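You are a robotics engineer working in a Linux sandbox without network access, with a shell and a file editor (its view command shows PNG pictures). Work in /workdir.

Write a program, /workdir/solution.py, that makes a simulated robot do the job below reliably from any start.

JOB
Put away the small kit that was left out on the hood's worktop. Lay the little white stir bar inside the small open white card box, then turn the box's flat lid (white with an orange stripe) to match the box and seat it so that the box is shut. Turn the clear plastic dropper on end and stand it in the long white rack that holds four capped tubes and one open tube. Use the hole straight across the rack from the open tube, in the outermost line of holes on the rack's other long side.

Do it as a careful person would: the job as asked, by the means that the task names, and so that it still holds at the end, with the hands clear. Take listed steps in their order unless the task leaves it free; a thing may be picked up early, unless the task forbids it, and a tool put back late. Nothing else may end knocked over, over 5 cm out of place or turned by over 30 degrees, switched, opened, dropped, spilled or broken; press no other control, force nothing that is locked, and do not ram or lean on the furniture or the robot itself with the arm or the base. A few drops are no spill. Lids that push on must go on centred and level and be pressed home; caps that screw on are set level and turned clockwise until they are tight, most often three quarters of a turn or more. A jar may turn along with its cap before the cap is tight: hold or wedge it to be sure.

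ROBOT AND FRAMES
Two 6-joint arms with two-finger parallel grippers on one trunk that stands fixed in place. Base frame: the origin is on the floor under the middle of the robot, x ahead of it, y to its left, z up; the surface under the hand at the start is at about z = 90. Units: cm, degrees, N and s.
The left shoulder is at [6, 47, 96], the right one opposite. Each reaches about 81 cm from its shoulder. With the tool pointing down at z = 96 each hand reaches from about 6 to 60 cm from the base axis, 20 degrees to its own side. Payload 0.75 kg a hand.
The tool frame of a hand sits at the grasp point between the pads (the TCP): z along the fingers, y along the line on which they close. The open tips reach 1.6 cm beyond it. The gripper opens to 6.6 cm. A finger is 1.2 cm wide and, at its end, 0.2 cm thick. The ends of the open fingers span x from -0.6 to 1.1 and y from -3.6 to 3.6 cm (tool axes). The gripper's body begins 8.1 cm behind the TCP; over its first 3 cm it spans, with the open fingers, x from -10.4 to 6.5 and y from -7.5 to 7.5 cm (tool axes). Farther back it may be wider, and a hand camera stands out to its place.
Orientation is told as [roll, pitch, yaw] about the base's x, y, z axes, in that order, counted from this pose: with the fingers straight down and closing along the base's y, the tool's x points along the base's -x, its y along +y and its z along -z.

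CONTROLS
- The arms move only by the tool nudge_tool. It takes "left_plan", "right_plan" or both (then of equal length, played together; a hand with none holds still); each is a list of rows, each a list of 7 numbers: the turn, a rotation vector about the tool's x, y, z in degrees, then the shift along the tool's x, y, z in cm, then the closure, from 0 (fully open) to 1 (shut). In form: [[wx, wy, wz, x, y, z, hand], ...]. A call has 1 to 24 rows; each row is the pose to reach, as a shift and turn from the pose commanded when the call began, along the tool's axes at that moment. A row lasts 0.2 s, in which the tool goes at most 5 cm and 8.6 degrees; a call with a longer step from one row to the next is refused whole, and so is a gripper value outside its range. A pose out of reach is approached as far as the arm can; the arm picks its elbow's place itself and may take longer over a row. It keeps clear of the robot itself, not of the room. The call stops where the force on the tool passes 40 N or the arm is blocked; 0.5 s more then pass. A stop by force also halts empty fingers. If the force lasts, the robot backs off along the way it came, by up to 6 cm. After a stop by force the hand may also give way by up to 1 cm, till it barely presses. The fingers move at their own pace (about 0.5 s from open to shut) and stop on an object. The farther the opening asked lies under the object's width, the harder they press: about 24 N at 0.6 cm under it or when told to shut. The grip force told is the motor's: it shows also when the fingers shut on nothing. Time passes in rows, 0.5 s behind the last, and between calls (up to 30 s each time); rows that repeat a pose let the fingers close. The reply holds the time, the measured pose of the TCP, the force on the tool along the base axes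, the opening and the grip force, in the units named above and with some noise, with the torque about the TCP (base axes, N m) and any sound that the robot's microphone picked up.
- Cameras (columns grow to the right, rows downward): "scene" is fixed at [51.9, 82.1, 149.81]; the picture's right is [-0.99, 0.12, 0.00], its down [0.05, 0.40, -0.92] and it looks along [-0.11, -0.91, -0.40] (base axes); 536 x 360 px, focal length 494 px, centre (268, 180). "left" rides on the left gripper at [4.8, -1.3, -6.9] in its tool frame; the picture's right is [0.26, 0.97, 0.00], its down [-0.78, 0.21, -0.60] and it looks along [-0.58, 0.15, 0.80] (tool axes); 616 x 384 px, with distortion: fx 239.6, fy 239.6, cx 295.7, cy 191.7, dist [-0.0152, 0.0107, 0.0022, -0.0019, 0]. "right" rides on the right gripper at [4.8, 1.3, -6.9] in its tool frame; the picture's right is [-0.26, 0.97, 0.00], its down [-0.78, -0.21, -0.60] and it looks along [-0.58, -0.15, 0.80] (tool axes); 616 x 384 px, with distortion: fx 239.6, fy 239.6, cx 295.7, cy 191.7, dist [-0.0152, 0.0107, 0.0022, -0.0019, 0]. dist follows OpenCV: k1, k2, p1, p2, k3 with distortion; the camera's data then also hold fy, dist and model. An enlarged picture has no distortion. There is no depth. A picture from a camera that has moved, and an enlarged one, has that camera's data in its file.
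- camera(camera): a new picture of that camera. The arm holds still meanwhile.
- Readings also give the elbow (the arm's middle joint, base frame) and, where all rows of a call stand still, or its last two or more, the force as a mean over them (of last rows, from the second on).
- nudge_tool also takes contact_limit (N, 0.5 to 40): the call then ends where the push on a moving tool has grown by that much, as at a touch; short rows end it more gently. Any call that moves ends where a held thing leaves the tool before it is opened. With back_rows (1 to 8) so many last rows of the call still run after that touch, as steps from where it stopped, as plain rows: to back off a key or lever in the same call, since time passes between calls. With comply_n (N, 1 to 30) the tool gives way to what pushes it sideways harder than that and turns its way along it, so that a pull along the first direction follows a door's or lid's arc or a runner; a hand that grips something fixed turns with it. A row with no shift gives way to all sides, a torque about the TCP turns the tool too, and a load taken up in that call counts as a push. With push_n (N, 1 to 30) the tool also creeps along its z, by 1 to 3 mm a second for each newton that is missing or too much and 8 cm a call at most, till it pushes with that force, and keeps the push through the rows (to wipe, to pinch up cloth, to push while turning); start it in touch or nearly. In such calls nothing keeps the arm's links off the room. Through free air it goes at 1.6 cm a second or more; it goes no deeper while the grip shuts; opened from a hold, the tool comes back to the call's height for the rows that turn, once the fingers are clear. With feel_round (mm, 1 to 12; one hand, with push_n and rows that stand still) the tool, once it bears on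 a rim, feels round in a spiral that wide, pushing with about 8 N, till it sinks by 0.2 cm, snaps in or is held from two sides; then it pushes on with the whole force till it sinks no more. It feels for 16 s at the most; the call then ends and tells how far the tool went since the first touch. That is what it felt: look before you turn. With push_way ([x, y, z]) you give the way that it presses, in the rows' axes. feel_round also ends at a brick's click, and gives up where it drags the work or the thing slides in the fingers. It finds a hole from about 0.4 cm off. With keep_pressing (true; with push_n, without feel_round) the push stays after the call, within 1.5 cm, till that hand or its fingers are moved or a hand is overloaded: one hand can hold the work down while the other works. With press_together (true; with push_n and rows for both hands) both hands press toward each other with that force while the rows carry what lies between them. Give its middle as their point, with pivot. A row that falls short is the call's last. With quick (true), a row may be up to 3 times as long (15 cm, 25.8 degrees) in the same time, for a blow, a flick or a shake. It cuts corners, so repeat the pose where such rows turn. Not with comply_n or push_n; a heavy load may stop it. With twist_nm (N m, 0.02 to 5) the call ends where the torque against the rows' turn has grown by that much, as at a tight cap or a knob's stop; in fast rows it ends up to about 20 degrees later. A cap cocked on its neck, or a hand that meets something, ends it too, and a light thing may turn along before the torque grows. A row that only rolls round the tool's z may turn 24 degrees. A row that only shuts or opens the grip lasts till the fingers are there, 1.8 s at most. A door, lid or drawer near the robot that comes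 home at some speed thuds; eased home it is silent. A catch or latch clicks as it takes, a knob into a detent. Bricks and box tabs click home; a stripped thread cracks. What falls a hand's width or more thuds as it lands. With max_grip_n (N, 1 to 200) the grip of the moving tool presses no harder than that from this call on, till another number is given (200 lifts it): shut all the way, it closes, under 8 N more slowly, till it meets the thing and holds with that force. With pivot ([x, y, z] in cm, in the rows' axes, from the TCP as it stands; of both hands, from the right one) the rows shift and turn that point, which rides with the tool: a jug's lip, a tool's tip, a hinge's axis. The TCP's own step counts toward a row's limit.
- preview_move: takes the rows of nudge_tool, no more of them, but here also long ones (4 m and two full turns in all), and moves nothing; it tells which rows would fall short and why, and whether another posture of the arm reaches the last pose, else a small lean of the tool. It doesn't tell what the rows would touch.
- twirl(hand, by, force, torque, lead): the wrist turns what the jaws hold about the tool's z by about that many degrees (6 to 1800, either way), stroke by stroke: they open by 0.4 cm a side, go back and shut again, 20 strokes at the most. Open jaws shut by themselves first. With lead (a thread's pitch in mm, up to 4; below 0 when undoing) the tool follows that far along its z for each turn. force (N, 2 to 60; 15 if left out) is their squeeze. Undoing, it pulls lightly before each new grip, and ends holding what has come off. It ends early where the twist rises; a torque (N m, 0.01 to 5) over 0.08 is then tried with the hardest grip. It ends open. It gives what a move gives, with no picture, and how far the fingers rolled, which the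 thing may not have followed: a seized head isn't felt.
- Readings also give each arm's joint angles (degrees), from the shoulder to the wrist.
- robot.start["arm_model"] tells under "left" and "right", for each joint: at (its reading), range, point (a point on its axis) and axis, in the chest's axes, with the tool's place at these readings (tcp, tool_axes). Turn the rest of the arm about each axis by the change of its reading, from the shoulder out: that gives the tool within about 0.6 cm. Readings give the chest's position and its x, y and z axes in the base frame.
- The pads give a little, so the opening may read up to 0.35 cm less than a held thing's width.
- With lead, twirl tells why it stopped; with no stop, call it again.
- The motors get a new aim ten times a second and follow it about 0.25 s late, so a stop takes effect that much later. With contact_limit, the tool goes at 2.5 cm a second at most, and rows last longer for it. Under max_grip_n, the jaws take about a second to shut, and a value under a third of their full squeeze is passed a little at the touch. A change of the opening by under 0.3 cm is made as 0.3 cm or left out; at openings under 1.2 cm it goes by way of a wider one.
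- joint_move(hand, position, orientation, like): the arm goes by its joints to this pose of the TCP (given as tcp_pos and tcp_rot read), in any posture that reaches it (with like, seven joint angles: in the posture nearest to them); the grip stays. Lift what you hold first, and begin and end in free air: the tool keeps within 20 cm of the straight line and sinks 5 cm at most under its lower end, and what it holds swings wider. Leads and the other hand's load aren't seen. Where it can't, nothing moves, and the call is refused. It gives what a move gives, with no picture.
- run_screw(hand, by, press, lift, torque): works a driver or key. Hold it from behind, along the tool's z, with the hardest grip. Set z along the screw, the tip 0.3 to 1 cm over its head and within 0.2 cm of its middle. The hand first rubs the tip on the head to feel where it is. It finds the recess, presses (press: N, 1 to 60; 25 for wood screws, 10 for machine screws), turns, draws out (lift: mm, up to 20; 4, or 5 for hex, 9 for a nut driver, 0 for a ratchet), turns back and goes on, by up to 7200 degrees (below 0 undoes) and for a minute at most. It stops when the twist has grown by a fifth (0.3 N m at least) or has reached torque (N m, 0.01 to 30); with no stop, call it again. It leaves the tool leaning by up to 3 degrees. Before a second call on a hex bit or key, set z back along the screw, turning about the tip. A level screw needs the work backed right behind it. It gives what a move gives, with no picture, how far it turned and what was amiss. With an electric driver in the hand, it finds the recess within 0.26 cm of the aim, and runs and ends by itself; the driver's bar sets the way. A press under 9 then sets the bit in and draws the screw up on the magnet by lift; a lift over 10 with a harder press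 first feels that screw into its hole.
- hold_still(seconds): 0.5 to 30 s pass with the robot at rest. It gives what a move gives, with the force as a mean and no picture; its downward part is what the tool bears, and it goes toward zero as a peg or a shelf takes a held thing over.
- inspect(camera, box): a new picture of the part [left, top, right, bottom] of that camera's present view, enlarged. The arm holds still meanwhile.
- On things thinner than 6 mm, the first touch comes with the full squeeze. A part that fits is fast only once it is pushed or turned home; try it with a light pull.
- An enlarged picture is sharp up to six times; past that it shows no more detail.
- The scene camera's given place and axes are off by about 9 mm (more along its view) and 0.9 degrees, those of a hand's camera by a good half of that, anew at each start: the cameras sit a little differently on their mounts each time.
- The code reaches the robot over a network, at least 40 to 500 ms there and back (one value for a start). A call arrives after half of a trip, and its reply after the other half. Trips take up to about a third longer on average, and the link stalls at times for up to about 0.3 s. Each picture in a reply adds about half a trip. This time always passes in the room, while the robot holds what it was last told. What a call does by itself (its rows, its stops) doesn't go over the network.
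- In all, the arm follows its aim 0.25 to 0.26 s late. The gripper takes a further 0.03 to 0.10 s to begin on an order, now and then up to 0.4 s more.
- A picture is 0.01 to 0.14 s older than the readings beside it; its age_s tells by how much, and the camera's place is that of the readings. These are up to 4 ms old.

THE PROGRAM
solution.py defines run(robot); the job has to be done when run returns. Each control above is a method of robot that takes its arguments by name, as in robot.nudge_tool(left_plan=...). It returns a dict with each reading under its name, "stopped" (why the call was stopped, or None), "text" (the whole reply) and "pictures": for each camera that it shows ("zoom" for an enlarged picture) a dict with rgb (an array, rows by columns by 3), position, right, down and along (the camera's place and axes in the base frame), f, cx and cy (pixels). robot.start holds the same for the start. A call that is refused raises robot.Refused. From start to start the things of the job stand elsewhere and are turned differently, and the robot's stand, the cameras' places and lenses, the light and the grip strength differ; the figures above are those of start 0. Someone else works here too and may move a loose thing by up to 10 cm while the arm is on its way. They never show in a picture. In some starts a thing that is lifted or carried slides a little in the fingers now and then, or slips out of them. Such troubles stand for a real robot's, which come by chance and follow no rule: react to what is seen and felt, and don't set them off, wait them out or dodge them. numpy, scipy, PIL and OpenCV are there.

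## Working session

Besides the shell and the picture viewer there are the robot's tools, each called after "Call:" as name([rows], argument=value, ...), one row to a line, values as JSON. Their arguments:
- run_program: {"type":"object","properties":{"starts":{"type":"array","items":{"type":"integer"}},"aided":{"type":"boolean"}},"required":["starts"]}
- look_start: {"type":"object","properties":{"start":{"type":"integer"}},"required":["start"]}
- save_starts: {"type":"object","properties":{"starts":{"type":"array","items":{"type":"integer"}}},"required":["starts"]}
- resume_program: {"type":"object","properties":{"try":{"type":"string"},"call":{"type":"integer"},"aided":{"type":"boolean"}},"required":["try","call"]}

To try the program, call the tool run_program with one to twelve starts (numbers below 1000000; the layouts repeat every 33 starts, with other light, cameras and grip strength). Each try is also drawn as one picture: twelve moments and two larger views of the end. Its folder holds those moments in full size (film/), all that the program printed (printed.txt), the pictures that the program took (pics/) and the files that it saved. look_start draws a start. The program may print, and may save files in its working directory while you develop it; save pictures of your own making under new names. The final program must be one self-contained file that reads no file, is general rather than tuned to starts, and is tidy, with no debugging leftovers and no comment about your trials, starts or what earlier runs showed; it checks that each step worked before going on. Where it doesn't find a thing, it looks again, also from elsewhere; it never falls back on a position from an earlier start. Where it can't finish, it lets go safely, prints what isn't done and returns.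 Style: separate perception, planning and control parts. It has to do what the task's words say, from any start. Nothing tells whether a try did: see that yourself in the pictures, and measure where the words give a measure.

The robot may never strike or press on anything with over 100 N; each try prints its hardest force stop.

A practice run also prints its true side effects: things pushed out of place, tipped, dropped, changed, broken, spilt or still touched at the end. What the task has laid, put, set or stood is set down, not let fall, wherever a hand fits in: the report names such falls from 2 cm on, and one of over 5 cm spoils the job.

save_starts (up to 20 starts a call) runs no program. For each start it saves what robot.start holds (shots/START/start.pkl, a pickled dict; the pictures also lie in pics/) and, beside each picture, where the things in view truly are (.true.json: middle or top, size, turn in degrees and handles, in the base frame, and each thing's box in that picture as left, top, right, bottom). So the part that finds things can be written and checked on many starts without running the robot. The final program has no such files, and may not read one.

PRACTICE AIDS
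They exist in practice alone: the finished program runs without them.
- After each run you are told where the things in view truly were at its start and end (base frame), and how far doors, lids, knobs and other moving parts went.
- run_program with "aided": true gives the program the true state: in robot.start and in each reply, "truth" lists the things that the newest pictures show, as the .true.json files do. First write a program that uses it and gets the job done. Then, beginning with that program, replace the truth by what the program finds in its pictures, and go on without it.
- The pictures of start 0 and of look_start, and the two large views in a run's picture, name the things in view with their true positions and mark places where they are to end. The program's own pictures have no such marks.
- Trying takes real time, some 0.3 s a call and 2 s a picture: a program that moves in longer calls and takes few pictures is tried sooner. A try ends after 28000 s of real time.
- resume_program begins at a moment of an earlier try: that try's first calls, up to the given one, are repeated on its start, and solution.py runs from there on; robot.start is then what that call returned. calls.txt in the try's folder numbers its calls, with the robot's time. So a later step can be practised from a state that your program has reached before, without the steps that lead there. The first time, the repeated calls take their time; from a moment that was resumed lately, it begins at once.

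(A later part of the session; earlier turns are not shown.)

```bash
cd /workdir && cat src/p3_shapes.py
```

```text
# ----------------------------------------------------------------------------------------------
# Perception 2: what the things look like, and how they are found and measured in one picture
# ----------------------------------------------------------------------------------------------

TABLE = 90.0
X, Y = np.eye(3)[:2]


def flat(x, y, yaw, lift=0.0):
    """The pose of a thing that lies level, its underside `lift` above the worktop."""
    return pose(turn(2, yaw), np.stack(np.broadcast_arrays(x, y, TABLE + lift), -1))


def row(start, end, count=4):
    return np.linspace(start, end, count)


def ring(radius, first=0.0, last=330.0, count=12):
    return radius * turn(2, np.linspace(first, last, count))[:, :2, 0]


def sides(length, width):
    """The four sides of a rectangle: middle, half the side as a vector, outward direction."""
    return [(out * np.dot(abs(out), [length, width, 0]) / 2,
             np.cross(UP, out) * np.dot(abs(out), [width, length, 0]) / 2, out)
            for out in (X, Y, -X, -Y)]


class Solid(NamedTuple):
    """An upright block, its sides rounded out by a radius that runs from its foot to its top."""
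    foot: np.ndarray
    size: tuple
    radius: tuple = (0.0, 0.0)
    margin: float = 0.0

    def distance(self, points):
        local = (points - self.foot[:3, 3]) @ self.foot[:3, :3]
        beyond = abs(local[..., :2]) - np.array(self.size[:2]) / 2
        side = (np.linalg.norm(np.maximum(beyond, 0), axis=-1) + np.minimum(beyond.max(-1), 0)
                - np.interp(local[..., 2], [0, self.size[2]], self.radius))
        over = local[..., 2] - self.size[2]
        return (np.hypot(np.maximum(side, 0), np.maximum(over, 0))
                + np.minimum(np.maximum(side, over), 0) - self.margin)

    def cloud(self):
        steps = [np.linspace(0, 1, 2 + int(s / 3)) for s in self.size]
        points = (grid(*steps) - [0.5, 0.5, 0]) * self.size
        if max(self.radius):
            radii = np.interp(points[:, 2], [0, self.size[2]], self.radius)[:, None, None]
            points = points[:, None] + radii * np.c_[ring(1.0), np.zeros(12)]
        return apply(self.foot, points.reshape(-1, 3))


def block(T, x, y, z, radius=(0.0, 0.0), margin=0.0):
    """The solid that spans these ranges of frame T."""
    return Solid(T @ pose(None, [np.mean(x), np.mean(y), z[0]]), tuple(np.ptp([x, y, z], axis=1)),
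                 radius, margin)


class Probe(NamedTuple):
    """On a level plane through a thing, `inner` points outdo `outer` ones by about `contrast`."""
    channel: str
    height: float
    inner: np.ndarray
    outer: np.ndarray
    contrast: float


def side_probes(length, width, inset, outset, channel, height, contrast, centre=(0.0, 0.0)):
    """Probes along the sides of a rectangle, two to a long side."""
    probes = []
    for middle, half, out in sides(length, width):
        for part in ([(-0.8, -0.1), (0.1, 0.8)] if out[1] else [(-0.5, 0.5)]):
            line = (middle + row(*part)[:, None] * half)[:, :2] + centre
            probes.append(Probe(channel, height, line - inset * out[:2], line + outset * out[:2],
                                contrast))
    return probes


class Shape:
    """A thing's looks. Its frame lies in the middle of its underside, x along its length."""
    name, size, period, probes, sure = "", (0.0, 0.0, 0.0), 180.0, [], 0.4

    def edges(self, eye):
        return []

    def corners(self):
        length, width, height = self.size
        return grid([-length / 2, length / 2], [-width / 2, width / 2], [0, height])

    def solids(self, T):
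        return [Solid(T, self.size, margin=0.2)]


class Lid(Shape):
    name, size, period = "lid", (7.2, 4.2, 0.3), 360.0
    STRIPE, STRIPE_AT = (6.4, 1.0), 1.3
    probes = (side_probes(*STRIPE, 0.45, 0.7, "orange", 0.3, 25, (0, STRIPE_AT))
              + [p for p in side_probes(*size[:2], 0.45, 0.7, "bright", 0.3, 15)
                 if p.inner[:, 1].min() < 1])

    def edges(self, eye):
        top = self.size[2] * UP
        edges = [Edge(middle - half + top + self.STRIPE_AT * Y,
                      middle + half + top + self.STRIPE_AT * Y, out, "orange")
                 for middle, half, out in sides(*self.STRIPE)]
        for middle, half, out in sides(*self.size[:2]):
            seen = max(0.0, unit(eye - middle) @ out)
            level = top / 2 if seen else top
            edges.append(Edge(middle - 0.9 * half + level, middle + 0.9 * half + level, out,
                              slack=0.02 + 0.15 * seen))
        return edges


class Box(Shape):
    name, size = "box", (7.0, 4.0, 2.7)
    WALL = 0.3
    probes = (side_probes(6.7, 3.7, 0.0, 0.6, "bright", 2.7, 10)
              + side_probes(6.7, 3.7, 0.0, -0.5, "bright", 2.7, 10))

    def edges(self, eye):
        top, edges = self.size[2] * UP, []
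        faces = [(eye - middle) @ out > 0 for middle, _, out in sides(*self.size[:2])]
        for i, (middle, half, out) in enumerate(sides(*self.size[:2])):
            inner = middle - self.WALL * out + top
            edges.append(Edge(inner - 0.7 * half, inner + 0.7 * half, -out, slack=0.04))
            if unit(eye - middle) @ out > 0.25:
                edges.append(Edge(middle - 0.8 * half, middle + 0.8 * half, out, slack=0.08))
            elif not faces[i]:
                edges.append(Edge(middle - 0.8 * half + top, middle + 0.8 * half + top, out))
            if faces[i] != faces[(i + 1) % 4]:
                corner = middle + half
                away = unit(np.cross(UP, corner - eye))
                edges.append(Edge(corner + 0.25 * top, corner + 0.9 * top,
                                  away * np.sign(away @ (out + unit(half))), slack=0.06))
        return edges


class Rod(Shape):
    """A round thing about the x of its `axis` frame, with straight stretches and round ends."""
    axis, channel, stretches, ends = np.eye(4), "bright", [], []

    def edges(self, eye):
        eye, edges = apply(inverse(self.axis), eye), []
        across = unit(np.cross(X, eye))
        for start, first, end, last in self.stretches:
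            edges += [Edge(start * X + first * out, end * X + last * out, out, self.channel, 0.04)
                      for out in (across, -across)]
        for place, radius in self.ends:
            out = unit(np.cross(across, place * X - eye))
            out *= np.sign(out[0] * place)
            tip = place * X + radius * out
            edges.append(Edge(tip - 0.16 * across, tip + 0.16 * across, out, self.channel, 0.07))
        return [edge.moved(self.axis) for edge in edges]


class Bar(Rod):
    name, size, axis = "stir bar", (3.8, 1.0, 1.0), pose(None, 0.5 * UP)
    stretches, ends = [(-1.3, 0.5, 1.3, 0.5)], [(-1.4, 0.5), (1.4, 0.5)]
    probes = 2 * [Probe("bright", 0.5, row((s * 1.0, 0), (s * 1.5, 0), 2),
                        row((s * 2.6, -0.3), (s * 2.6, 0.3), 3), 35) for s in (-1, 1)] + [
        Probe("bright", 0.5, row((x - 0.4, 0), (x + 0.4, 0), 3),
              row((x - 0.4, y), (x + 0.4, y), 3), 35) for x in (-1.1, 0, 1.1) for y in (-1.05, 1.05)]


class Dropper(Rod):
    """Its tip lies toward +x."""
    name, size, period, channel = "dropper", (15.5, 1.3, 1.3), 360.0, "pale"
    axis = pose(turn(1, 1.7), 0.53 * UP)
    stretches = [(-6.6, 0.64, -4.2, 0.64), (-2.6, 0.36, 0.0, 0.34), (0.0, 0.34, 2.6, 0.28),
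                 (2.6, 0.28, 5.0, 0.21), (5.0, 0.21, 7.4, 0.15)]
    ends = [(-7.1, 0.6), (7.55, 0.15)]
    probes = [Probe("pale", 0.55, row((start, s * inner), (end, s * inner), 6),
                    row((start, s * outer), (end, s * outer), 6), 10)
              for start, end, inner, outer in [(-7.0, -5.6, 0.4, 1.2), (-5.4, -4.0, 0.4, 1.2),
                                               (-2.8, -0.2, 0.1, 0.8), (0.0, 2.6, 0.1, 0.8),
                                               (2.8, 4.8, 0.0, 0.65), (5.0, 7.0, 0.0, 0.55)]
              for s in (-1, 1)]
    probes += [Probe("pale", 0.55, row((-7.1, -0.3), (-7.1, 0.3)), row((-8.4, -0.3), (-8.4, 0.3)), 10),
               Probe("pale", 0.55, row((6.4, 0), (7.2, 0)), row((8.1, 0), (8.9, 0)), 6),
               Probe("pale", 0.55, grid([-4.6, -4.2], [-0.5, 0.5]), grid([-2.6, -2.2], [-0.6, 0.6]), 6)]

    def solids(self, T):
        return [block(T, (-7.75, -3.2), (-0.65, 0.65), (0, 1.4), margin=0.2),
                block(T, (-3.2, 7.75), (-0.4, 0.4), (0, 1.0), margin=0.2)]


class Hotplate(Shape):
    """The stirrer with its flask; the frame lies under the flask. The hood is placed by it."""
    name, size, period = "hotplate", (15.0, 15.0, 10.0), 0.0
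    probes = [Probe("cyan", 14.0, ring(2.5, a, a + 45, 3), ring(10.0, a - 15, a + 60, 4), 40)
              for a in range(0, 360, 60)]

    def solids(self, T):
        axis = (0, 0)
        return [block(T, (-15.4, 8.4), (-7.7, 7.7), (0, 7.8), margin=0.8),
                block(T, axis, axis, (0, 10), (7.5, 7.5), 0.8),
                block(T, axis, axis, (10, 13), (6.6, 6.6), 1.2),
                block(T, axis, axis, (13, 25), (6.6, 2.2), 1.5),
                block(T, axis, axis, (25, 42), (2.2, 2.2), 1.5),
                block(T, (0, 9), (-1.5, 1.5), (33, 42), margin=1.5),
                block(T, (7.5, 7.5), axis, (0, 50), (0.8, 0.8), 1.5),
                block(T, (-19.4, -16.0), (40.5, 43.4), (0, 90), margin=1.5),
                block(T, (-23, -16), (-20, 60), (0, 0.6))]

    def keep_out(self, T):
        """The other apparatus in the hood: behind the rack, and to both sides of the work."""
        return [block(T, (24, 50), (-60, 100), (0, 80), margin=1.0),
                block(T, (-16, 30), (-42, -19), (0, 36)),
                block(T, (10, 30), (48, 100), (0, 16), margin=1.0)]


class Rack(Shape):
    """The row with the tubes lies toward +y."""
    name, size, period = "rack", (23.6, 8.3, 5.2), 360.0
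    PITCH, FLOOR = 1.9, 0.5

    def hole(self, column, line, height=0.0):
        return np.array([(column - 5.5) * self.PITCH, (line - 1.5) * self.PITCH, height])

    def solids(self, T):
        return [Solid(T, self.size, margin=0.3), block(T, (-2, 10), (1.9, 3.8), (0, 10.6), margin=0.8)]


def spot(picture, shape, area, yaws, lift=0.0, allowed=None, step=0.15):
    """The best place for the shape in `area` (two corners): pose, score, share that is in view."""
    reach = int(np.ceil(max(abs(p.outer).max() for p in shape.probes) * 1.42 / step))
    xs, ys = (low + step * np.arange(-reach, (high - low) / step + reach + 1)
              for low, high in np.transpose(area))
    floor = np.stack(np.meshgrid(xs, ys, indexing="ij"), -1)
    inside = np.s_[reach:-reach, reach:-reach]
    planes = {}
    for channel, height in {(p.channel, p.height) for p in shape.probes}:
        pixels = picture.project(np.dstack([floor, np.full(floor.shape[:2], TABLE + lift + height)]))
        values = cv2.GaussianBlur(picture.sample(picture.channel(channel), pixels), (0, 0), 0.6)
        planes[channel, height] = np.where(picture.sample(picture.free, pixels, 0) > 0.99, values,
                                           np.float32(np.nan))
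    rows, columns = floor[inside].shape[:2]
    permitted = True if allowed is None else allowed(floor[inside])

    def mean(plane, points):
        return sum(plane[i:i + rows, j:j + columns]
                   for i, j in reach + np.rint(points / step).astype(int)) / len(points)

    best = (None, -1.0, 0.0)
    for yaw in yaws:
        back, total, seen = turn(2, yaw)[:2, :2].T, 0.0, 0.0
        for probe in shape.probes:
            plane = planes[probe.channel, probe.height]
            excess = mean(plane, probe.inner @ back) - mean(plane, probe.outer @ back)
            shown = np.isfinite(excess)
            vote = excess / (abs(excess) + np.float32(probe.contrast))
            total, seen = total + np.where(shown, vote, 0), seen + shown.astype(np.float32)
        score = np.where(permitted, total / np.maximum(seen, 0.8 * len(shape.probes)), -1)
        i = np.unravel_index(score.argmax(), score.shape)
        if score[i] > best[1]:
            best = (flat(*floor[inside][i], yaw, lift), float(score[i]), seen[i] / len(shape.probes))
    return best


def trace(picture, shape, T, freedom, reaches=(0.3, 0.15)):
    """Measure the shape's edges near pose T, refitting T after each pass: (marks, pose)."""
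    marks, first = Marks.join([]), T
    for reach in reaches:
        pixels = max(1.5, reach * float(picture.scale(T[:3, 3])))
        found = [measure_edge(picture, edge.moved(T), pixels)
                 for edge in shape.edges(apply(inverse(T), picture.eye))]
        marks = Marks.join([f[0] for f in found if f]).moved(inverse(T))
        T = fit_pose(marks, picture.pose, first, freedom)
    return marks, T


def finger_edges(opening):
    """The straight parts of the open fingers' outlines, in the tool's frame."""
    edges = []
    for s in (-1, 1):
        back, front, outer, back_root, outer_root = (
            np.array([x, s * (opening / 2 + y), z]) for x, y, z in
            [(-0.19, 0, 1.6), (0.8, 0, 1.6), (0.8, 0.19, 1.6), (-1.43, 0.34, -2), (1.33, 1.31, -1)])
        edges += [Edge(back, back_root, X, slack=0.005), Edge(back, front, -UP, slack=0.005),
                  Edge(outer, outer_root, -X, slack=0.005)]
    return edges


def trace_fingers(picture, mount, opening, search):
    """Marks of the fingers in the tool's frame; with `search` the mount may be a cm or two off."""
    placed, picture.pose, edges = picture.pose, mount, finger_edges(opening)
    zoom = picture.focal[0] / 240
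    if search:
        shifts, support = grid(*[np.arange(-45, 46, 1.5) / 240] * 2), 0.0
        shade = np.log(picture.channel("bright") + 20)
        for edge in edges:
            _, plane, normal = edge_samples(picture, edge, 12)
            beside, on = (picture.sample(shade, picture.pixel(plane + shifts[:, None] + s * normal))
                          for s in (-0.01, 0.01))
            support = support + np.clip(beside - on, 0, 0.7).sum(1)
        picture.pose = shifted(mount, -9.5 * mount[:3, :2] @ shifts[support.argmax()])
    for reach in (12, 6, 3, 2) if search else (3,):
        found = [measure_edge(picture, edge, reach * zoom, masked=False) for edge in edges]
        marks = Marks.join([f[0] for f in found if f and f[1] > 10])
        tool = fit_pose(marks, mount, mount @ inverse(picture.pose), [1, 1, 1, 0.3, 0.3, 0.3])
        picture.pose = inverse(tool) @ mount
    picture.pose = placed
    return marks
```

```bash
cd /workdir && cat src/p4_world.py src/p6_control.py
```

```text
# ----------------------------------------------------------------------------------------------
# Perception 3: one estimate of the arm's errors, the cameras' mounts and the things' places
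# ----------------------------------------------------------------------------------------------

class View:
    """One standstill of the arm, with its joints as read; none for the fixed scene camera."""

    def __init__(self, joints=None):
        self.joints, self.wobble = joints, np.zeros(6)


class Stay:
    """One stay of a thing in one place."""

    def __init__(self, shape, T):
        self.shape, self.pose, self.first = shape, T, T


class Sighting(NamedTuple):
    view: View
    stay: Stay
    marks: Marks


def by_camera(slope, thing, camera):
    """Turn a derivative by the thing's twist into one by the camera's twist."""
    lever = np.radians(np.cross(thing[:3, 3] - camera[:3, 3], slope[:, :3]))
    return -np.c_[slope[:, :3], slope[:, 3:] + lever]


class Estimate:
    """Fits the joints' offsets and sag, both cameras' errors and all stays to all sightings."""
    OFFSET, SAG, MOUNT, SCENE = np.s_[0:6], np.s_[6:12], np.s_[12:18], np.s_[18:24]
    SPREAD = np.array([1.2, 1.2, 1.5, 2.5, 2.5, 3.0] + [0.01, 0.04, 0.1, 0.3, 0.5, 0.01]
                      + [0.5] * 6 + [0.7] * 3 + [0.6] * 3)
    WOBBLE = np.array([0.025] * 3 + [0.06] * 3)
    ROAM = np.array([3.0, 3.0, 10.0])

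    def __init__(self, kinematics, hand_camera, scene_camera):
        self.kinematics, self.told_mount, self.told_scene = kinematics, hand_camera, scene_camera
        self.errors = np.zeros(len(self.SPREAD))
        self.scene = View()
        self.fingers = Marks.join([])
        self.sightings = []

    def true_joints(self, read, errors=None):
        errors = self.errors if errors is None else errors
        return read + errors[self.OFFSET] + errors[self.SAG] * self.kinematics.gravity(read)

    def read_joints(self, true):
        read = true - self.errors[self.OFFSET]
        return read + true - self.true_joints(read)

    def mount(self, errors=None):
        return displaced(self.told_mount, (self.errors if errors is None else errors)[self.MOUNT])

    def cameras(self, views, errors=None):
        errors = self.errors if errors is None else errors
        joints = np.array([np.zeros(6) if v.joints is None else v.joints for v in views])
        poses = self.kinematics.forward(self.true_joints(joints, errors)) @ self.mount(errors)
        poses[[v.joints is None for v in views]] = displaced(self.told_scene, errors[self.SCENE])
        return displaced(poses, [v.wobble for v in views])

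    def solve(self, softness=(30.0, 8.0, 3.0, 2.0, 2.0)):
        views = list(dict.fromkeys([self.scene] + [s.view for s in self.sightings]))
        stays = list(dict.fromkeys(s.stay for s in self.sightings))
        count = len(self.errors)
        spread = np.r_[self.SPREAD, np.tile(self.WOBBLE, len(views)), np.tile(self.ROAM, len(stays))]
        at = {v: count + 6 * i + np.arange(6) for i, v in enumerate(views)}
        at.update({s: count + 6 * len(views) + 3 * i + np.arange(3) for i, s in enumerate(stays)})
        level = [0, 1, 5]
        for soft in softness:
            cameras, mount = self.cameras(views), self.mount()
            chain = np.stack([difference(self.cameras(views, self.errors + 1e-3 * e), cameras)
                              for e in np.eye(count)], -1) / 1e-3
            misfit, slope = self.fingers.residuals(mount, np.eye(4))
            terms = [(np.arange(count)[self.MOUNT], by_camera(slope, np.eye(4), mount), misfit)]
            for view, stay, marks in self.sightings:
                i = views.index(view)
                misfit, slope = marks.residuals(cameras[i], stay.pose)
                own = by_camera(slope, stay.pose, cameras[i])
                terms.append((np.r_[:count, at[view], at[stay]],
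                              np.c_[own @ chain[i], own, slope[:, level]], misfit))
            state = np.concatenate([self.errors] + [v.wobble for v in views]
                                   + [difference(s.pose, s.first)[level] for s in stays])
            normal, gradient = np.diag(spread ** -2), state / spread ** 2
            for index, slope, misfit in terms:
                weighted = slope.T / (1 + (misfit / soft) ** 2)
                normal[np.ix_(index, index)] += weighted @ slope
                gradient[index] += weighted @ misfit
            step = -np.linalg.solve(normal, gradient)
            self.errors = self.errors + step[:count]
            for view in views:
                view.wobble = view.wobble + step[at[view]]
            for stay in stays:
                stay.pose = displaced(stay.pose, step[at[stay]] @ np.eye(6)[level])
# ----------------------------------------------------------------------------------------------
# Control: making a soft arm with friction go where it is meant to
# ----------------------------------------------------------------------------------------------

class Trouble(Exception):
    """A step did not go as planned."""


def read_pose(reading, side):
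    rotation = Rotation.from_euler("xyz", reading[side + "_tcp_rot"], degrees=True).as_matrix()
    return pose(rotation @ DOWN, reading[side + "_tcp_pos"])


class Friction:
    """Learns how far each joint's command must lead it: a middle, plus or minus a dead band."""

    def __init__(self, kinematics):
        self.kinematics = kinematics
        self.state = np.array([0, -0.9, 0.2, 0, -0.2, 0] + [0.15, 1.1, 0.45, 0.3, 0.35, 0.25])
        self.doubt = np.diag(np.array([0.2, 0.5, 0.4, 0.3, 0.3, 0.3]
                                      + [0.1, 0.4, 0.2, 0.15, 0.15, 0.15]) ** 2)

    def lead(self, ways):
        return self.state[:6] + ways * self.state[6:]

    def learn(self, command, before, after, ways):
        moved = after - before
        self.doubt[:6, :6] += np.diag((0.04 + 0.004 * np.minimum(abs(moved), 40)) ** 2)
        surprise = command - after - self.lead(ways)
        told = (ways != 0) & ((moved * ways > 0.3) | (surprise * ways > 0))
        here = self.kinematics.forward(after)
        slope = difference(self.kinematics.forward(after + 0.01 * np.eye(6)), here).T / 0.01
        jitter = np.linalg.pinv(slope) * [0.07, 0.07, 0.07, 0.1, 0.1, 0.1]
        noise = (jitter @ jitter.T + 0.01 * np.eye(6))[np.ix_(told, told)]
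        model = np.c_[np.eye(6), np.diag(ways)][told]
        gain = self.doubt @ model.T @ np.linalg.inv(model @ self.doubt @ model.T + noise)
        self.state = self.state + gain @ np.clip(surprise[told], -1.5, 1.5)
        self.doubt = self.doubt - gain @ model @ self.doubt


class Arm:
    """One arm, moved in true joint angles and true poses as far as the estimate knows them."""

    def __init__(self, robot, estimate):
        self.robot, self.estimate, self.kinematics = robot, estimate, estimate.kinematics
        self.side = self.kinematics.side
        self.friction = Friction(self.kinematics)
        self.reading = robot.start
        self.closure = 0.0
        self.command = read_pose(self.reading, self.side)

    @property
    def read(self):
        told = self.kinematics.joints(self.reading)
        solved = self.kinematics.solve(read_pose(self.reading, self.side), flip=told[4] < 0)
        return solved if (abs(solved - told) < 1.5).all() else told

    @property
    def joints(self):
        return self.estimate.true_joints(self.read)

    @property
    def tool(self):
        return self.kinematics.forward(self.joints)

    @property
    def opening(self):
        return self.reading[self.side + "_width"]

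    def send(self, poses, **options):
        """Play tool poses as rows; Trouble if the robot stops short."""
        for first in range(0, len(poses), 24):
            part = poses[first:first + 24]
            steps = difference(inverse(self.command) @ part, np.eye(4))
            rows = np.c_[steps[:, 3:], steps[:, :3], np.full(len(part), self.closure)].tolist()
            self.reading = self.robot.nudge_tool(**{self.side + "_plan": rows}, **options)
            self.command = part[-1]
            if self.reading["stopped"] or "out of reach" in self.reading["text"]:
                self.command = self.kinematics.forward(self.read + self.friction.lead(0))
                raise Trouble(f"a move was cut short ({self.reading['stopped'] or 'out of reach'})")

    def follow(self, way, pace=2.5, learn=True):
        """Go through these postures, about `pace` cm to a row, leading each joint's friction."""
        before = last = self.read
        ways, postures = np.zeros(6), []
        for goal in self.estimate.read_joints(np.asarray(way)):
            step = difference(*self.kinematics.forward([goal, last]))
            length = max(np.linalg.norm(step[:3]), 0.4 * np.linalg.norm(step[3:]),
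                         0.5 * abs(goal - last) @ SWING)
            ways = np.where(abs(goal - last) > 0.08, np.sign(goal - last), 0.0)
            postures += list(np.linspace(last, goal, 2 + int(length / pace))[1:]
                             + self.friction.lead(ways))
            last = goal
        poses = [self.command]
        for goal in self.kinematics.forward(postures + postures[-1:]):
            step = difference(goal, poses[-1])
            count = 1 + int(max(np.linalg.norm(step[:3]) / 4.5, np.linalg.norm(step[3:]) / 8))
            poses += list(displaced(poses[-1], np.arange(1, count + 1)[:, None] / count * step))
        self.send(np.array(poses[1:]))
        if learn:
            self.friction.learn(postures[-1], before, self.read, ways)

    def line(self, goal, pace=1.0, learn=True):
        """Go straight to a tool pose."""
        step = difference(goal, self.tool)
        count = 1 + int(np.linalg.norm(step[:3]) / 2.5)
        way = self.kinematics.solve(
            displaced(self.tool, np.arange(1, count + 1)[:, None] / count * step))
        if not np.isfinite(way).all() or abs(way[0] - self.joints).max() > 45:
            raise Trouble("a straight move is out of reach")
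        self.follow(way, pace, learn)

    def miss(self, goal, point=TIPS):
        """How far a point of the tool is from its place in the goal pose, and the turn left."""
        return np.r_[apply(goal, point) - apply(self.tool, point), difference(goal, self.tool)[3:]]

    def settle(self, goal, within=0.1, point=TIPS, tries=5):
        """Go to a pose and correct until the point is there, above all sideways."""
        for _ in range(tries):
            self.line(goal)
            miss = self.miss(goal, point)
            if np.linalg.norm(miss[:3] * [1, 1, 0.4]) < within and np.linalg.norm(miss[3:]) < 1.0:
                return

    def grip(self, opening, force=200.0):
        """Move the fingers and wait for them."""
        self.closure = float(np.clip(1 - opening / FULL_OPENING, 0, 1))
        self.send(np.repeat(self.command[None], 5, axis=0), max_grip_n=force)
```

```bash
cd /workdir && cat src/p5_planning.py && cat solution.py && cat dev/lib.py dev/viz.py dev/devrun.py dev/common.py dev/rob.py
```

```text
# ----------------------------------------------------------------------------------------------
# Planning: free space, ways through it, and the choice of looks, grips and places
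# ----------------------------------------------------------------------------------------------

FULL_OPENING = 6.6
DOWN = np.diag([-1.0, 1.0, -1.0])
TIPS = np.array([0.3, 0.0, 1.6])
SWING = np.array([0.9, 0.9, 0.6, 0.25, 0.35, 0.15])     # cm of travel to a degree of each joint

# Balls (x, y, z, radius) round the gripper's rail, its two cameras and the wrist.
PALM = np.array([(0, y, -10.0, 2.3) for y in (-5.6, -2.8, 0, 2.8, 5.6)]
                + [(-8.1, 0, -10.4, 3.0), (-4.5, 0, -11.5, 2.2), (5.2, 1.4, -8, 1.6),
                   (5.2, -1.4, -8, 1.6), (3.2, 0, -9.8, 2.0)]
                + [(0, 0, z, 3.5) for z in (-13.5, -17, -20)])


def finger(opening, side):
    """Points on the four long edges of one finger."""
    z = np.array([1.6, 1.1, 0.6, 0.1, -0.4, -1.0, -1.8, -2.7, -3.7, -5.0, -6.5])
    back, front, thick = (np.interp(z, [-6.5, -3.7, -1.0, 1.6], values) for values in
                          ([-2.4, -2.1, -1.1, -0.2], [2.4, 1.9, 1.35, 0.8], [3.3, 2.5, 1.35, 0.2]))
    return np.concatenate([np.c_[x, side * (opening / 2 + y), z]
                           for x in (back, front) for y in (0 * z, thick)])


class Space:
    """Where one arm may be, given the solids, the gripper's opening and the points of a load."""

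    def __init__(self, kinematics, solids, opening=FULL_OPENING, load=np.zeros((0, 3))):
        self.kinematics, self.solids = kinematics, solids
        self.outlines = [finger(opening, -1), finger(opening, 1), load]
        points = np.concatenate(self.outlines)
        self.balls = np.r_[PALM, np.c_[points, np.zeros(len(points))]]

    def clearance(self, q):
        """The gap between the arm and the nearest solid or the worktop, for each posture."""
        elbow, fore, tool = self.kinematics.chain(q)
        links = [(fore[:, :3, 3], elbow, 3.3), (elbow, self.kinematics.shoulder + 0 * elbow, 3.8)]
        points = np.concatenate([apply(tool, self.balls[:, :3])] + [
            np.linspace(start, end, 9, endpoint=False, axis=1) for start, end, _ in links], 1)
        radii = np.r_[self.balls[:, 3], np.repeat([radius for *_, radius in links], 9)]
        gap = (points[..., 2] - TABLE - np.where(radii > 0, radii + 0.8, -0.6)).min(1)
        for solid in self.solids:
            gap = np.minimum(gap, (solid.distance(points) - radii).min(1))
        return gap

    def strain(self, q):
        """How near postures are to a limit or a singularity; infinite if too near."""
        bend = q[..., 2] - self.kinematics.crank
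        room = np.stack([(bend - 20) / 18, (q[..., 4] - 15) / 15, (121 - q[..., 4]) / 10,
                         (155 - abs(q[..., 3])) / 45, (166 - abs(q[..., 5])) / 20,
                         (66 - q[..., 1]) / 8, (150 - q[..., 2]) / 15], -1)
        cost = (np.maximum(1 - room, 0) ** 2) @ [3.0, 1.5, 1.0, 1.0, 1.0, 1.0, 1.0]
        return np.where((room > 0).all(-1), cost, np.inf)

    def rank(self, tools, backs, costs, near, count=1):
        """The cheapest tool poses that can be reached in a line from `backs` behind them."""
        backs = np.broadcast_to(backs, (len(tools), 3))
        q = self.kinematics.solve(shifted(tools[:, None], [[0], [0.2], [0.5], [1]] * backs[:, None]))
        costs = (costs + self.strain(q).max(1) + 0.003 * (abs(q[:, -1] - near) @ SWING)
                 + np.where(abs(np.diff(q, axis=1)).max((1, 2)) < 30, 0, np.inf))
        order = [i for i in np.argsort(costs) if np.isfinite(costs[i])]
        found = []
        for first in range(0, len(order), 100):
            batch = order[first:first + 100]
            if len(found) >= count and costs[batch[0]] > found[count - 1][0]:
                break
            gap = self.clearance(q[batch].reshape(-1, 6)).reshape(len(batch), -1).min(1)
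            found += [(costs[i] + 4 * max(0.5 - g, 0) ** 2, i) for i, g in zip(batch, gap) if g > 0]
            found.sort()
        return found[:count]

    def route(self, start, goal):
        """Postures from start to goal with free straight moves between them, or None."""
        rng = np.random.default_rng(0)
        ends = np.array([start, goal])
        tools = self.kinematics.forward(ends)
        raised = self.kinematics.solve(np.concatenate(
            [shifted(tools, d * way) for d in (3, 7, 12) for way in (UP, -tools[:, :3, 2])]))
        mixed = start + rng.uniform(-0.1, 1.1, (400, 6)) * (goal - start)
        mixed += rng.uniform(0.1, 1, (400, 1)) * rng.normal([0, -18, 18, 0, 0, 0],
                                                            [12, 14, 18, 20, 18, 30], (400, 6))
        nodes = np.r_[raised, mixed]
        nodes = nodes[np.isfinite(self.strain(nodes))]
        nodes = np.r_[ends, nodes[self.clearance(nodes) > 1.5]]
        lengths = np.linalg.norm((nodes[:, None] - nodes) * SWING, axis=2) + 3.0
        tight = self.clearance(ends)
        places = tools[:, :3, 3]

        def free(a, b):
            q = np.linspace(nodes[a], nodes[b], 2 + int(abs(nodes[a] - nodes[b]) @ SWING))
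            away = np.linalg.norm(self.kinematics.forward(q)[:, None, :3, 3] - places, axis=2)
            needed = np.minimum(1.2, (tight - 0.3 + 0.2 * away).min(1))
            return (self.clearance(q) > needed).all()

        checked = set()
        for _ in range(1500):
            distance, before = dijkstra(lengths, indices=0, return_predecessors=True)
            if not np.isfinite(distance[1]):
                break
            way = [1]
            while way[0] != 0:
                way.insert(0, before[way[0]])
            for a, b in zip(way, way[1:]):
                if (a, b) not in checked and not free(a, b):
                    lengths[a, b] = lengths[b, a] = np.inf
                    break
                checked.add((a, b))
            else:
                return nodes[way]
        return None


def clear_view(picture, mount, space):
    """A function that tells which points, given in the tool's frame, the hand camera can see."""
    lens = copy.copy(picture)
    lens.pose, lens.free = mount, np.ones_like(picture.free)
    lens = lens.without(space.outlines)
    lens.free = cv2.erode(lens.free, np.ones((15, 15)), borderValue=0)
    return lens.shows


def plan_look(space, picture, mount, points, near, distance, avoid=()):
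    """A posture from which the hand camera sees the points, unlike those to avoid; or None."""
    centre = points.mean(0)
    outward = heading(centre - space.kinematics.shoulder)
    swing, lean, spin, ahead, aside, scale = grid(
        [-30, 0, 30], [0, 12, 24, 36, 48], np.arange(-150, 151, 30), [-0.15, -0.3],
        [-0.6, -0.1, 0.4], [0.8, 1.0, 1.3]).T
    rotation = turn(2, outward + swing) @ turn(1, -lean) @ turn(2, spin) @ DOWN
    ray = unit(np.c_[ahead, aside, np.ones_like(ahead)])
    target = mount[:3, 3] + distance * scale[:, None] * ray
    tools = pose(rotation, centre - (rotation @ target[..., None])[..., 0])
    hidden = 1 - clear_view(picture, mount, space)(apply(inverse(tools), points)).mean(1)
    eyes = apply(tools, mount[None, :3, 3])[:, 0]
    sight = np.linspace(eyes, centre + 0 * eyes, 10, axis=1)[:, :-2]
    blocked = np.min([s.distance(sight).min(1) + s.margin for s in space.solids], axis=0) < 0.5
    slant = np.degrees(np.arccos(unit(eyes - centre)[:, 2]))
    costs = 10 * hidden + 5 * blocked + (slant / 35) ** 2 + 3 * np.log(scale) ** 2
    q = space.kinematics.solve(tools)
    for other in avoid:
        costs = costs + 1.5 * np.exp(-(np.linalg.norm((q - other)[:, 3:], axis=1) / 40) ** 2)
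    found = space.rank(tools, -1.5 * UP, costs, near)
    return q[found[0][1]] if found else None
import sys; sys.path.insert(0,'/workdir/dev')
from devrun import *
def run(robot):
    rob=Log(robot)
    try: go(rob)
    finally: rob.save()
def go(rob):
    T=truths(rob); off=np.array(T['sample rack front hole']['top'])-[65.2,-16.5,90.5]
    side='right' if off[1]<30 else 'left'; other='left' if side=='right' else 'right'
    H=flat(49.8+off[0],-36.2+off[1],0); RK=flat(68.1+off[0],-15.7+off[1],-92)
    solids=Hotplate().solids(H)+Hotplate().keep_out(H)+Rack().solids(RK)
    arms={}
    for s in (other,side):
        pic=Picture(rob.start['pictures'][s]); K=Kinematics(rob.start,s)
        E=Estimate(K,inverse(read_pose(rob.start,s))@pic.told,Picture(rob.start['pictures']['scene']).told)
        E.fingers=trace_fingers(pic,E.mount(),6.6,True); E.solve()
        arms[s]=a=Arm(rob,E)
    def travel(a,sp,q):
        t0=time.time(); way=sp.route(a.joints,q); print('route',None if way is None else len(way),q.round(0),'clear',sp.clearance(np.array([a.joints,q])),round(time.time()-t0,1))
        a.follow(way[1:]); print('  miss',a.miss(a.kinematics.forward(q)),a.friction.state)
    a=arms[other]; q=a.joints.copy(); q[1:]=[-45,115,0,110,q[5]]; travel(a,Space(a.kinematics,solids),q)
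    a=arms[side]; sp=Space(a.kinematics,solids+[block(H,(-16,12),(7,42),(0,4))]); seen=[]
    r=rob.joint_move(hand=side,position=a.reading[side+'_tcp_pos'],orientation=a.reading[side+'_tcp_rot'],like=a.reading[side+'_joint angles']); print(r['text']); a.reading=r
    def zoom(pic,pts,pad=12):
        uv=pic.project(pts); lo=uv.min(0)-pad; hi=uv.max(0)+pad; c=(lo+hi)/2; h=np.maximum((hi-lo)/2,[51,32]); h=max(h[0]/616,h[1]/384)*np.array([616,384]); h=np.minimum(h,[308,192]); c=np.clip(c,h,[616,384]-h)
        rob.inspect(camera=side,box=[int(v) for v in np.r_[c-h,c+h]])
    def look(pts,d,zooms=()):
        t0=time.time(); q=plan_look(sp,pic,a.estimate.mount(),pts,a.joints,d,seen); print('plan',round(time.time()-t0,1))
        if q is None: print('no look'); return
        travel(a,sp,q); seen.append(q)
        p=Picture(rob.camera(camera=side)['pictures'][side]); p.pose=a.tool@a.estimate.mount()
        for z in zooms: zoom(p,z)
    for x,y in [((-14,-1),(10,25)),((-14,-1),(25,40)),((-2,11),(25,40)),((-2,11),(10,25))]:
        pts=apply(H,grid(np.linspace(*x,3),np.linspace(*y,3),[0])); look(pts,24,[pts])
    for k in range(2):
        pts=apply(RK,grid([-3,3,10],[-4,4],[5.2,10])); look(pts,20,[pts])
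    for sh in (Lid(),Box(),Bar(),Dropper()):
        t=T.get(NAMES[sh.name]); P=truthpose(t) if t else flat(43+off[0],-5+off[1],-90)
        pts=apply(P,sh.corners()); look(pts,17,[pts])
    g=a.tool
    for k in range(10):
        g=shifted(g,[[0,0,-1],[0,0,1],[.3,0,0],[0,.3,0],[0,0,-.3],[-.3,0,0],[0,0,.5],[0,0,0],[0,0,0],[0,0,-1]][k]); out=[]
        for j in range(3): a.line(g); out.append(a.miss(g)[:3])
        print(*out,a.friction.state)
import glob, pickle, os, sys, json, time
sys.path.insert(0,'/workdir/dev')
for _f in sorted(glob.glob('/workdir/src/p*.py')):
    exec(compile(open(_f).read(),_f,'exec'),globals())
np.set_printoptions(suppress=True,linewidth=170,precision=2)
from mont import mont
def loadlog(run): return pickle.load(open(f'/workdir/runs/{run}/log.pkl','rb'))
from lib import *
def draw(pic,items,k=1.0,gamma=1.0):
    """items: (shape,T,marks,label)"""
    im=cv2.resize((255*(pic.rgb/255)**gamma).astype(np.uint8),None,fx=k,fy=k,interpolation=cv2.INTER_CUBIC)
    P=lambda uv:tuple(np.rint(((uv+.5)*k-.5)*16).astype(int).tolist())
    for shape,T,marks,label in items:
        if T is None: continue
        for e in shape.edges(apply(inverse(T),pic.eye)):
            e=e.moved(T); a,b=pic.project(e.start),pic.project(e.end)
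            if min(a.min(),b.min())>-900: cv2.line(im,P(a),P(b),(255,0,255),1,cv2.LINE_AA,4)
        if marks is not None:
            for uv in pic.pixel(marks.seen): cv2.circle(im,P(uv),32,(0,160,0),-1,cv2.LINE_AA,4)
        u=pic.project(T[:3,3])*k
        if label: cv2.putText(im,label,(int(u[0])+8,int(u[1])+20),0,0.45,(200,0,0),1,cv2.LINE_AA)
    return im
def truthpose(t): return flat(t['centre'][0],t['centre'][1],t['yaw'])
NAMES={'lid':'box lid','box':'indicator paper box','stir bar':'stir bar','dropper':'dropper'}
from lib import *
from rob import Log
from viz import NAMES, truthpose, draw
def truths(robot):
    return {t['name']:t for t in robot.start['truth']}
import pickle, json, numpy as np, os, cv2
from mont import mont
IDS=[i for i in range(33) if os.path.exists(f'/workdir/shots/{i}')]
def load(i):
    s=pickle.load(open(f'/workdir/shots/{i}/start.pkl','rb'))
    T={}
    for c in ['scene','right','left']:
        for t in json.load(open(f'/workdir/shots/{i}/pics/000_{c}.true.json'))['things']:
            T.setdefault(t['name'],t)
    off=np.array(T['sample rack front hole']['top'])-[65.2,-16.5,90.5]
    return s,T,np.round(off,1)
def proj(p,X):
    d=np.asarray(X,float)-p['position']
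    z=d@p['along']; x=(d@p['right'])/z; y=(d@p['down'])/z
    if 'dist' in p:
        k1,k2,p1,p2,k3=p['dist']; r2=x*x+y*y; g=1+r2*(k1+r2*(k2+r2*k3))
        x,y=x*g+2*p1*x*y+p2*(r2+2*x*x), y*g+p1*(r2+2*y*y)+2*p2*x*y
    u=p['cx']+p['f']*x; v=p['cy']+p.get('fy',p['f'])*y
    return np.stack([np.where(z>0,u,-1e4),np.where(z>0,v,-1e4)],-1)
def warp(p,X):
    uv=proj(p,X).astype(np.float32)-0.5
    im=cv2.remap(p['rgb'],uv[...,0],uv[...,1],cv2.INTER_LINEAR)
    h,w=p['rgb'].shape[:2]
    ok=(uv[...,0]>0)&(uv[...,0]<w-1)&(uv[...,1]>0)&(uv[...,1]<h-1)
    return im,ok
import numpy as np, pickle, os, time
from scipy.spatial.transform import Rotation as Ro
R0=np.diag([-1.,1,-1])
def rpy2R(r): return Ro.from_euler('xyz',r,degrees=True).as_matrix()@R0
def rv(v): return Ro.from_rotvec(np.radians(v)).as_matrix()
def lg(R): return np.degrees(Ro.from_matrix(R).as_rotvec())
J=[0,1,3,4,5,6]
class Kin:
    def __init__(s,start,h):
        m=start['arm_model'][h]; c=np.array(start['chest position'])
        s.at=np.array(m['at'])[J]; s.P=np.array(m['point'])[J]+c; A=np.array(m['axis'])[J]
        s.A=A/np.linalg.norm(A,axis=1)[:,None]; s.rng=np.array(m['range'])[J]
        s.p=np.array(m['tcp'])+c; s.R=Ro.from_matrix(np.array(m['tool_axes']).T).as_matrix()
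    def fk(s,q,full=False):
        R=np.eye(3); t=np.zeros(3); P=[];A=[]
        for i in range(6):
            P.append(R@s.P[i]+t); A.append(R@s.A[i])
            r=rv(s.A[i]*(q[i]-s.at[i]))
            t=t+R@(s.P[i]-r@s.P[i]); R=R@r
        if full: return R@s.R,R@s.p+t,np.array(P),np.array(A)
        return R@s.R,R@s.p+t
class Log:
    def __init__(s,robot): s.r=robot; s.log=[('start',{},robot.start)]; s.last=robot.start; s.Refused=robot.Refused; s.start=robot.start
    def __getattr__(s,n):
        def f(**k):
            r=getattr(s.r,n)(**k); s.log.append((n,k,r))
            if 't' in r: s.last=r
            return r
        return f
    def save(s): pickle.dump(s.log,open('log.pkl','wb'))
class Arm:
    def __init__(s,rob,h):
        s.rob=rob; s.h=h; s.R,s.p=s.meas(); s.g=0
    def meas(s): l=s.rob.last; return rpy2R(l[s.h+'_tcp_rot']),np.array(l[s.h+'_tcp_pos'])
    def go(s,R,p,g=None,step=3.,rstep=7.,hold=1,**k):
        if g is not None: s.g=g
        p=np.array(p,float)
        while True:
            w=lg(s.R.T@R); d=s.R.T@(p-s.p)
            n=max(1,int(np.ceil(max(np.linalg.norm(w)/rstep,np.linalg.norm(d)/step))))
            m=min(n,24-hold)
            rows=[[*(w*i/n),*(d*i/n),s.g] for i in range(1,m+1)]
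            rows+=[rows[-1]]*hold
            r=s.rob.nudge_tool(**{s.h+'_plan':[[float(x) for x in a] for a in rows]},**k)
            s.p=s.p+s.R@(d*m/n); s.R=s.R@rv(w*m/n)
            if r['stopped']:
                print('STOP',r['stopped']); s.R,s.p=s.meas(); return r
            if m==n: break
        Rm,pm=s.meas()
        print('go',np.round(p,2),'err',np.round(pm-p,2),np.round(lg(Rm@R.T),2),'q',r[s.h+'_joint angles'],'F',r[s.h+'_force'],r[s.h+'_width'])
        return r
```

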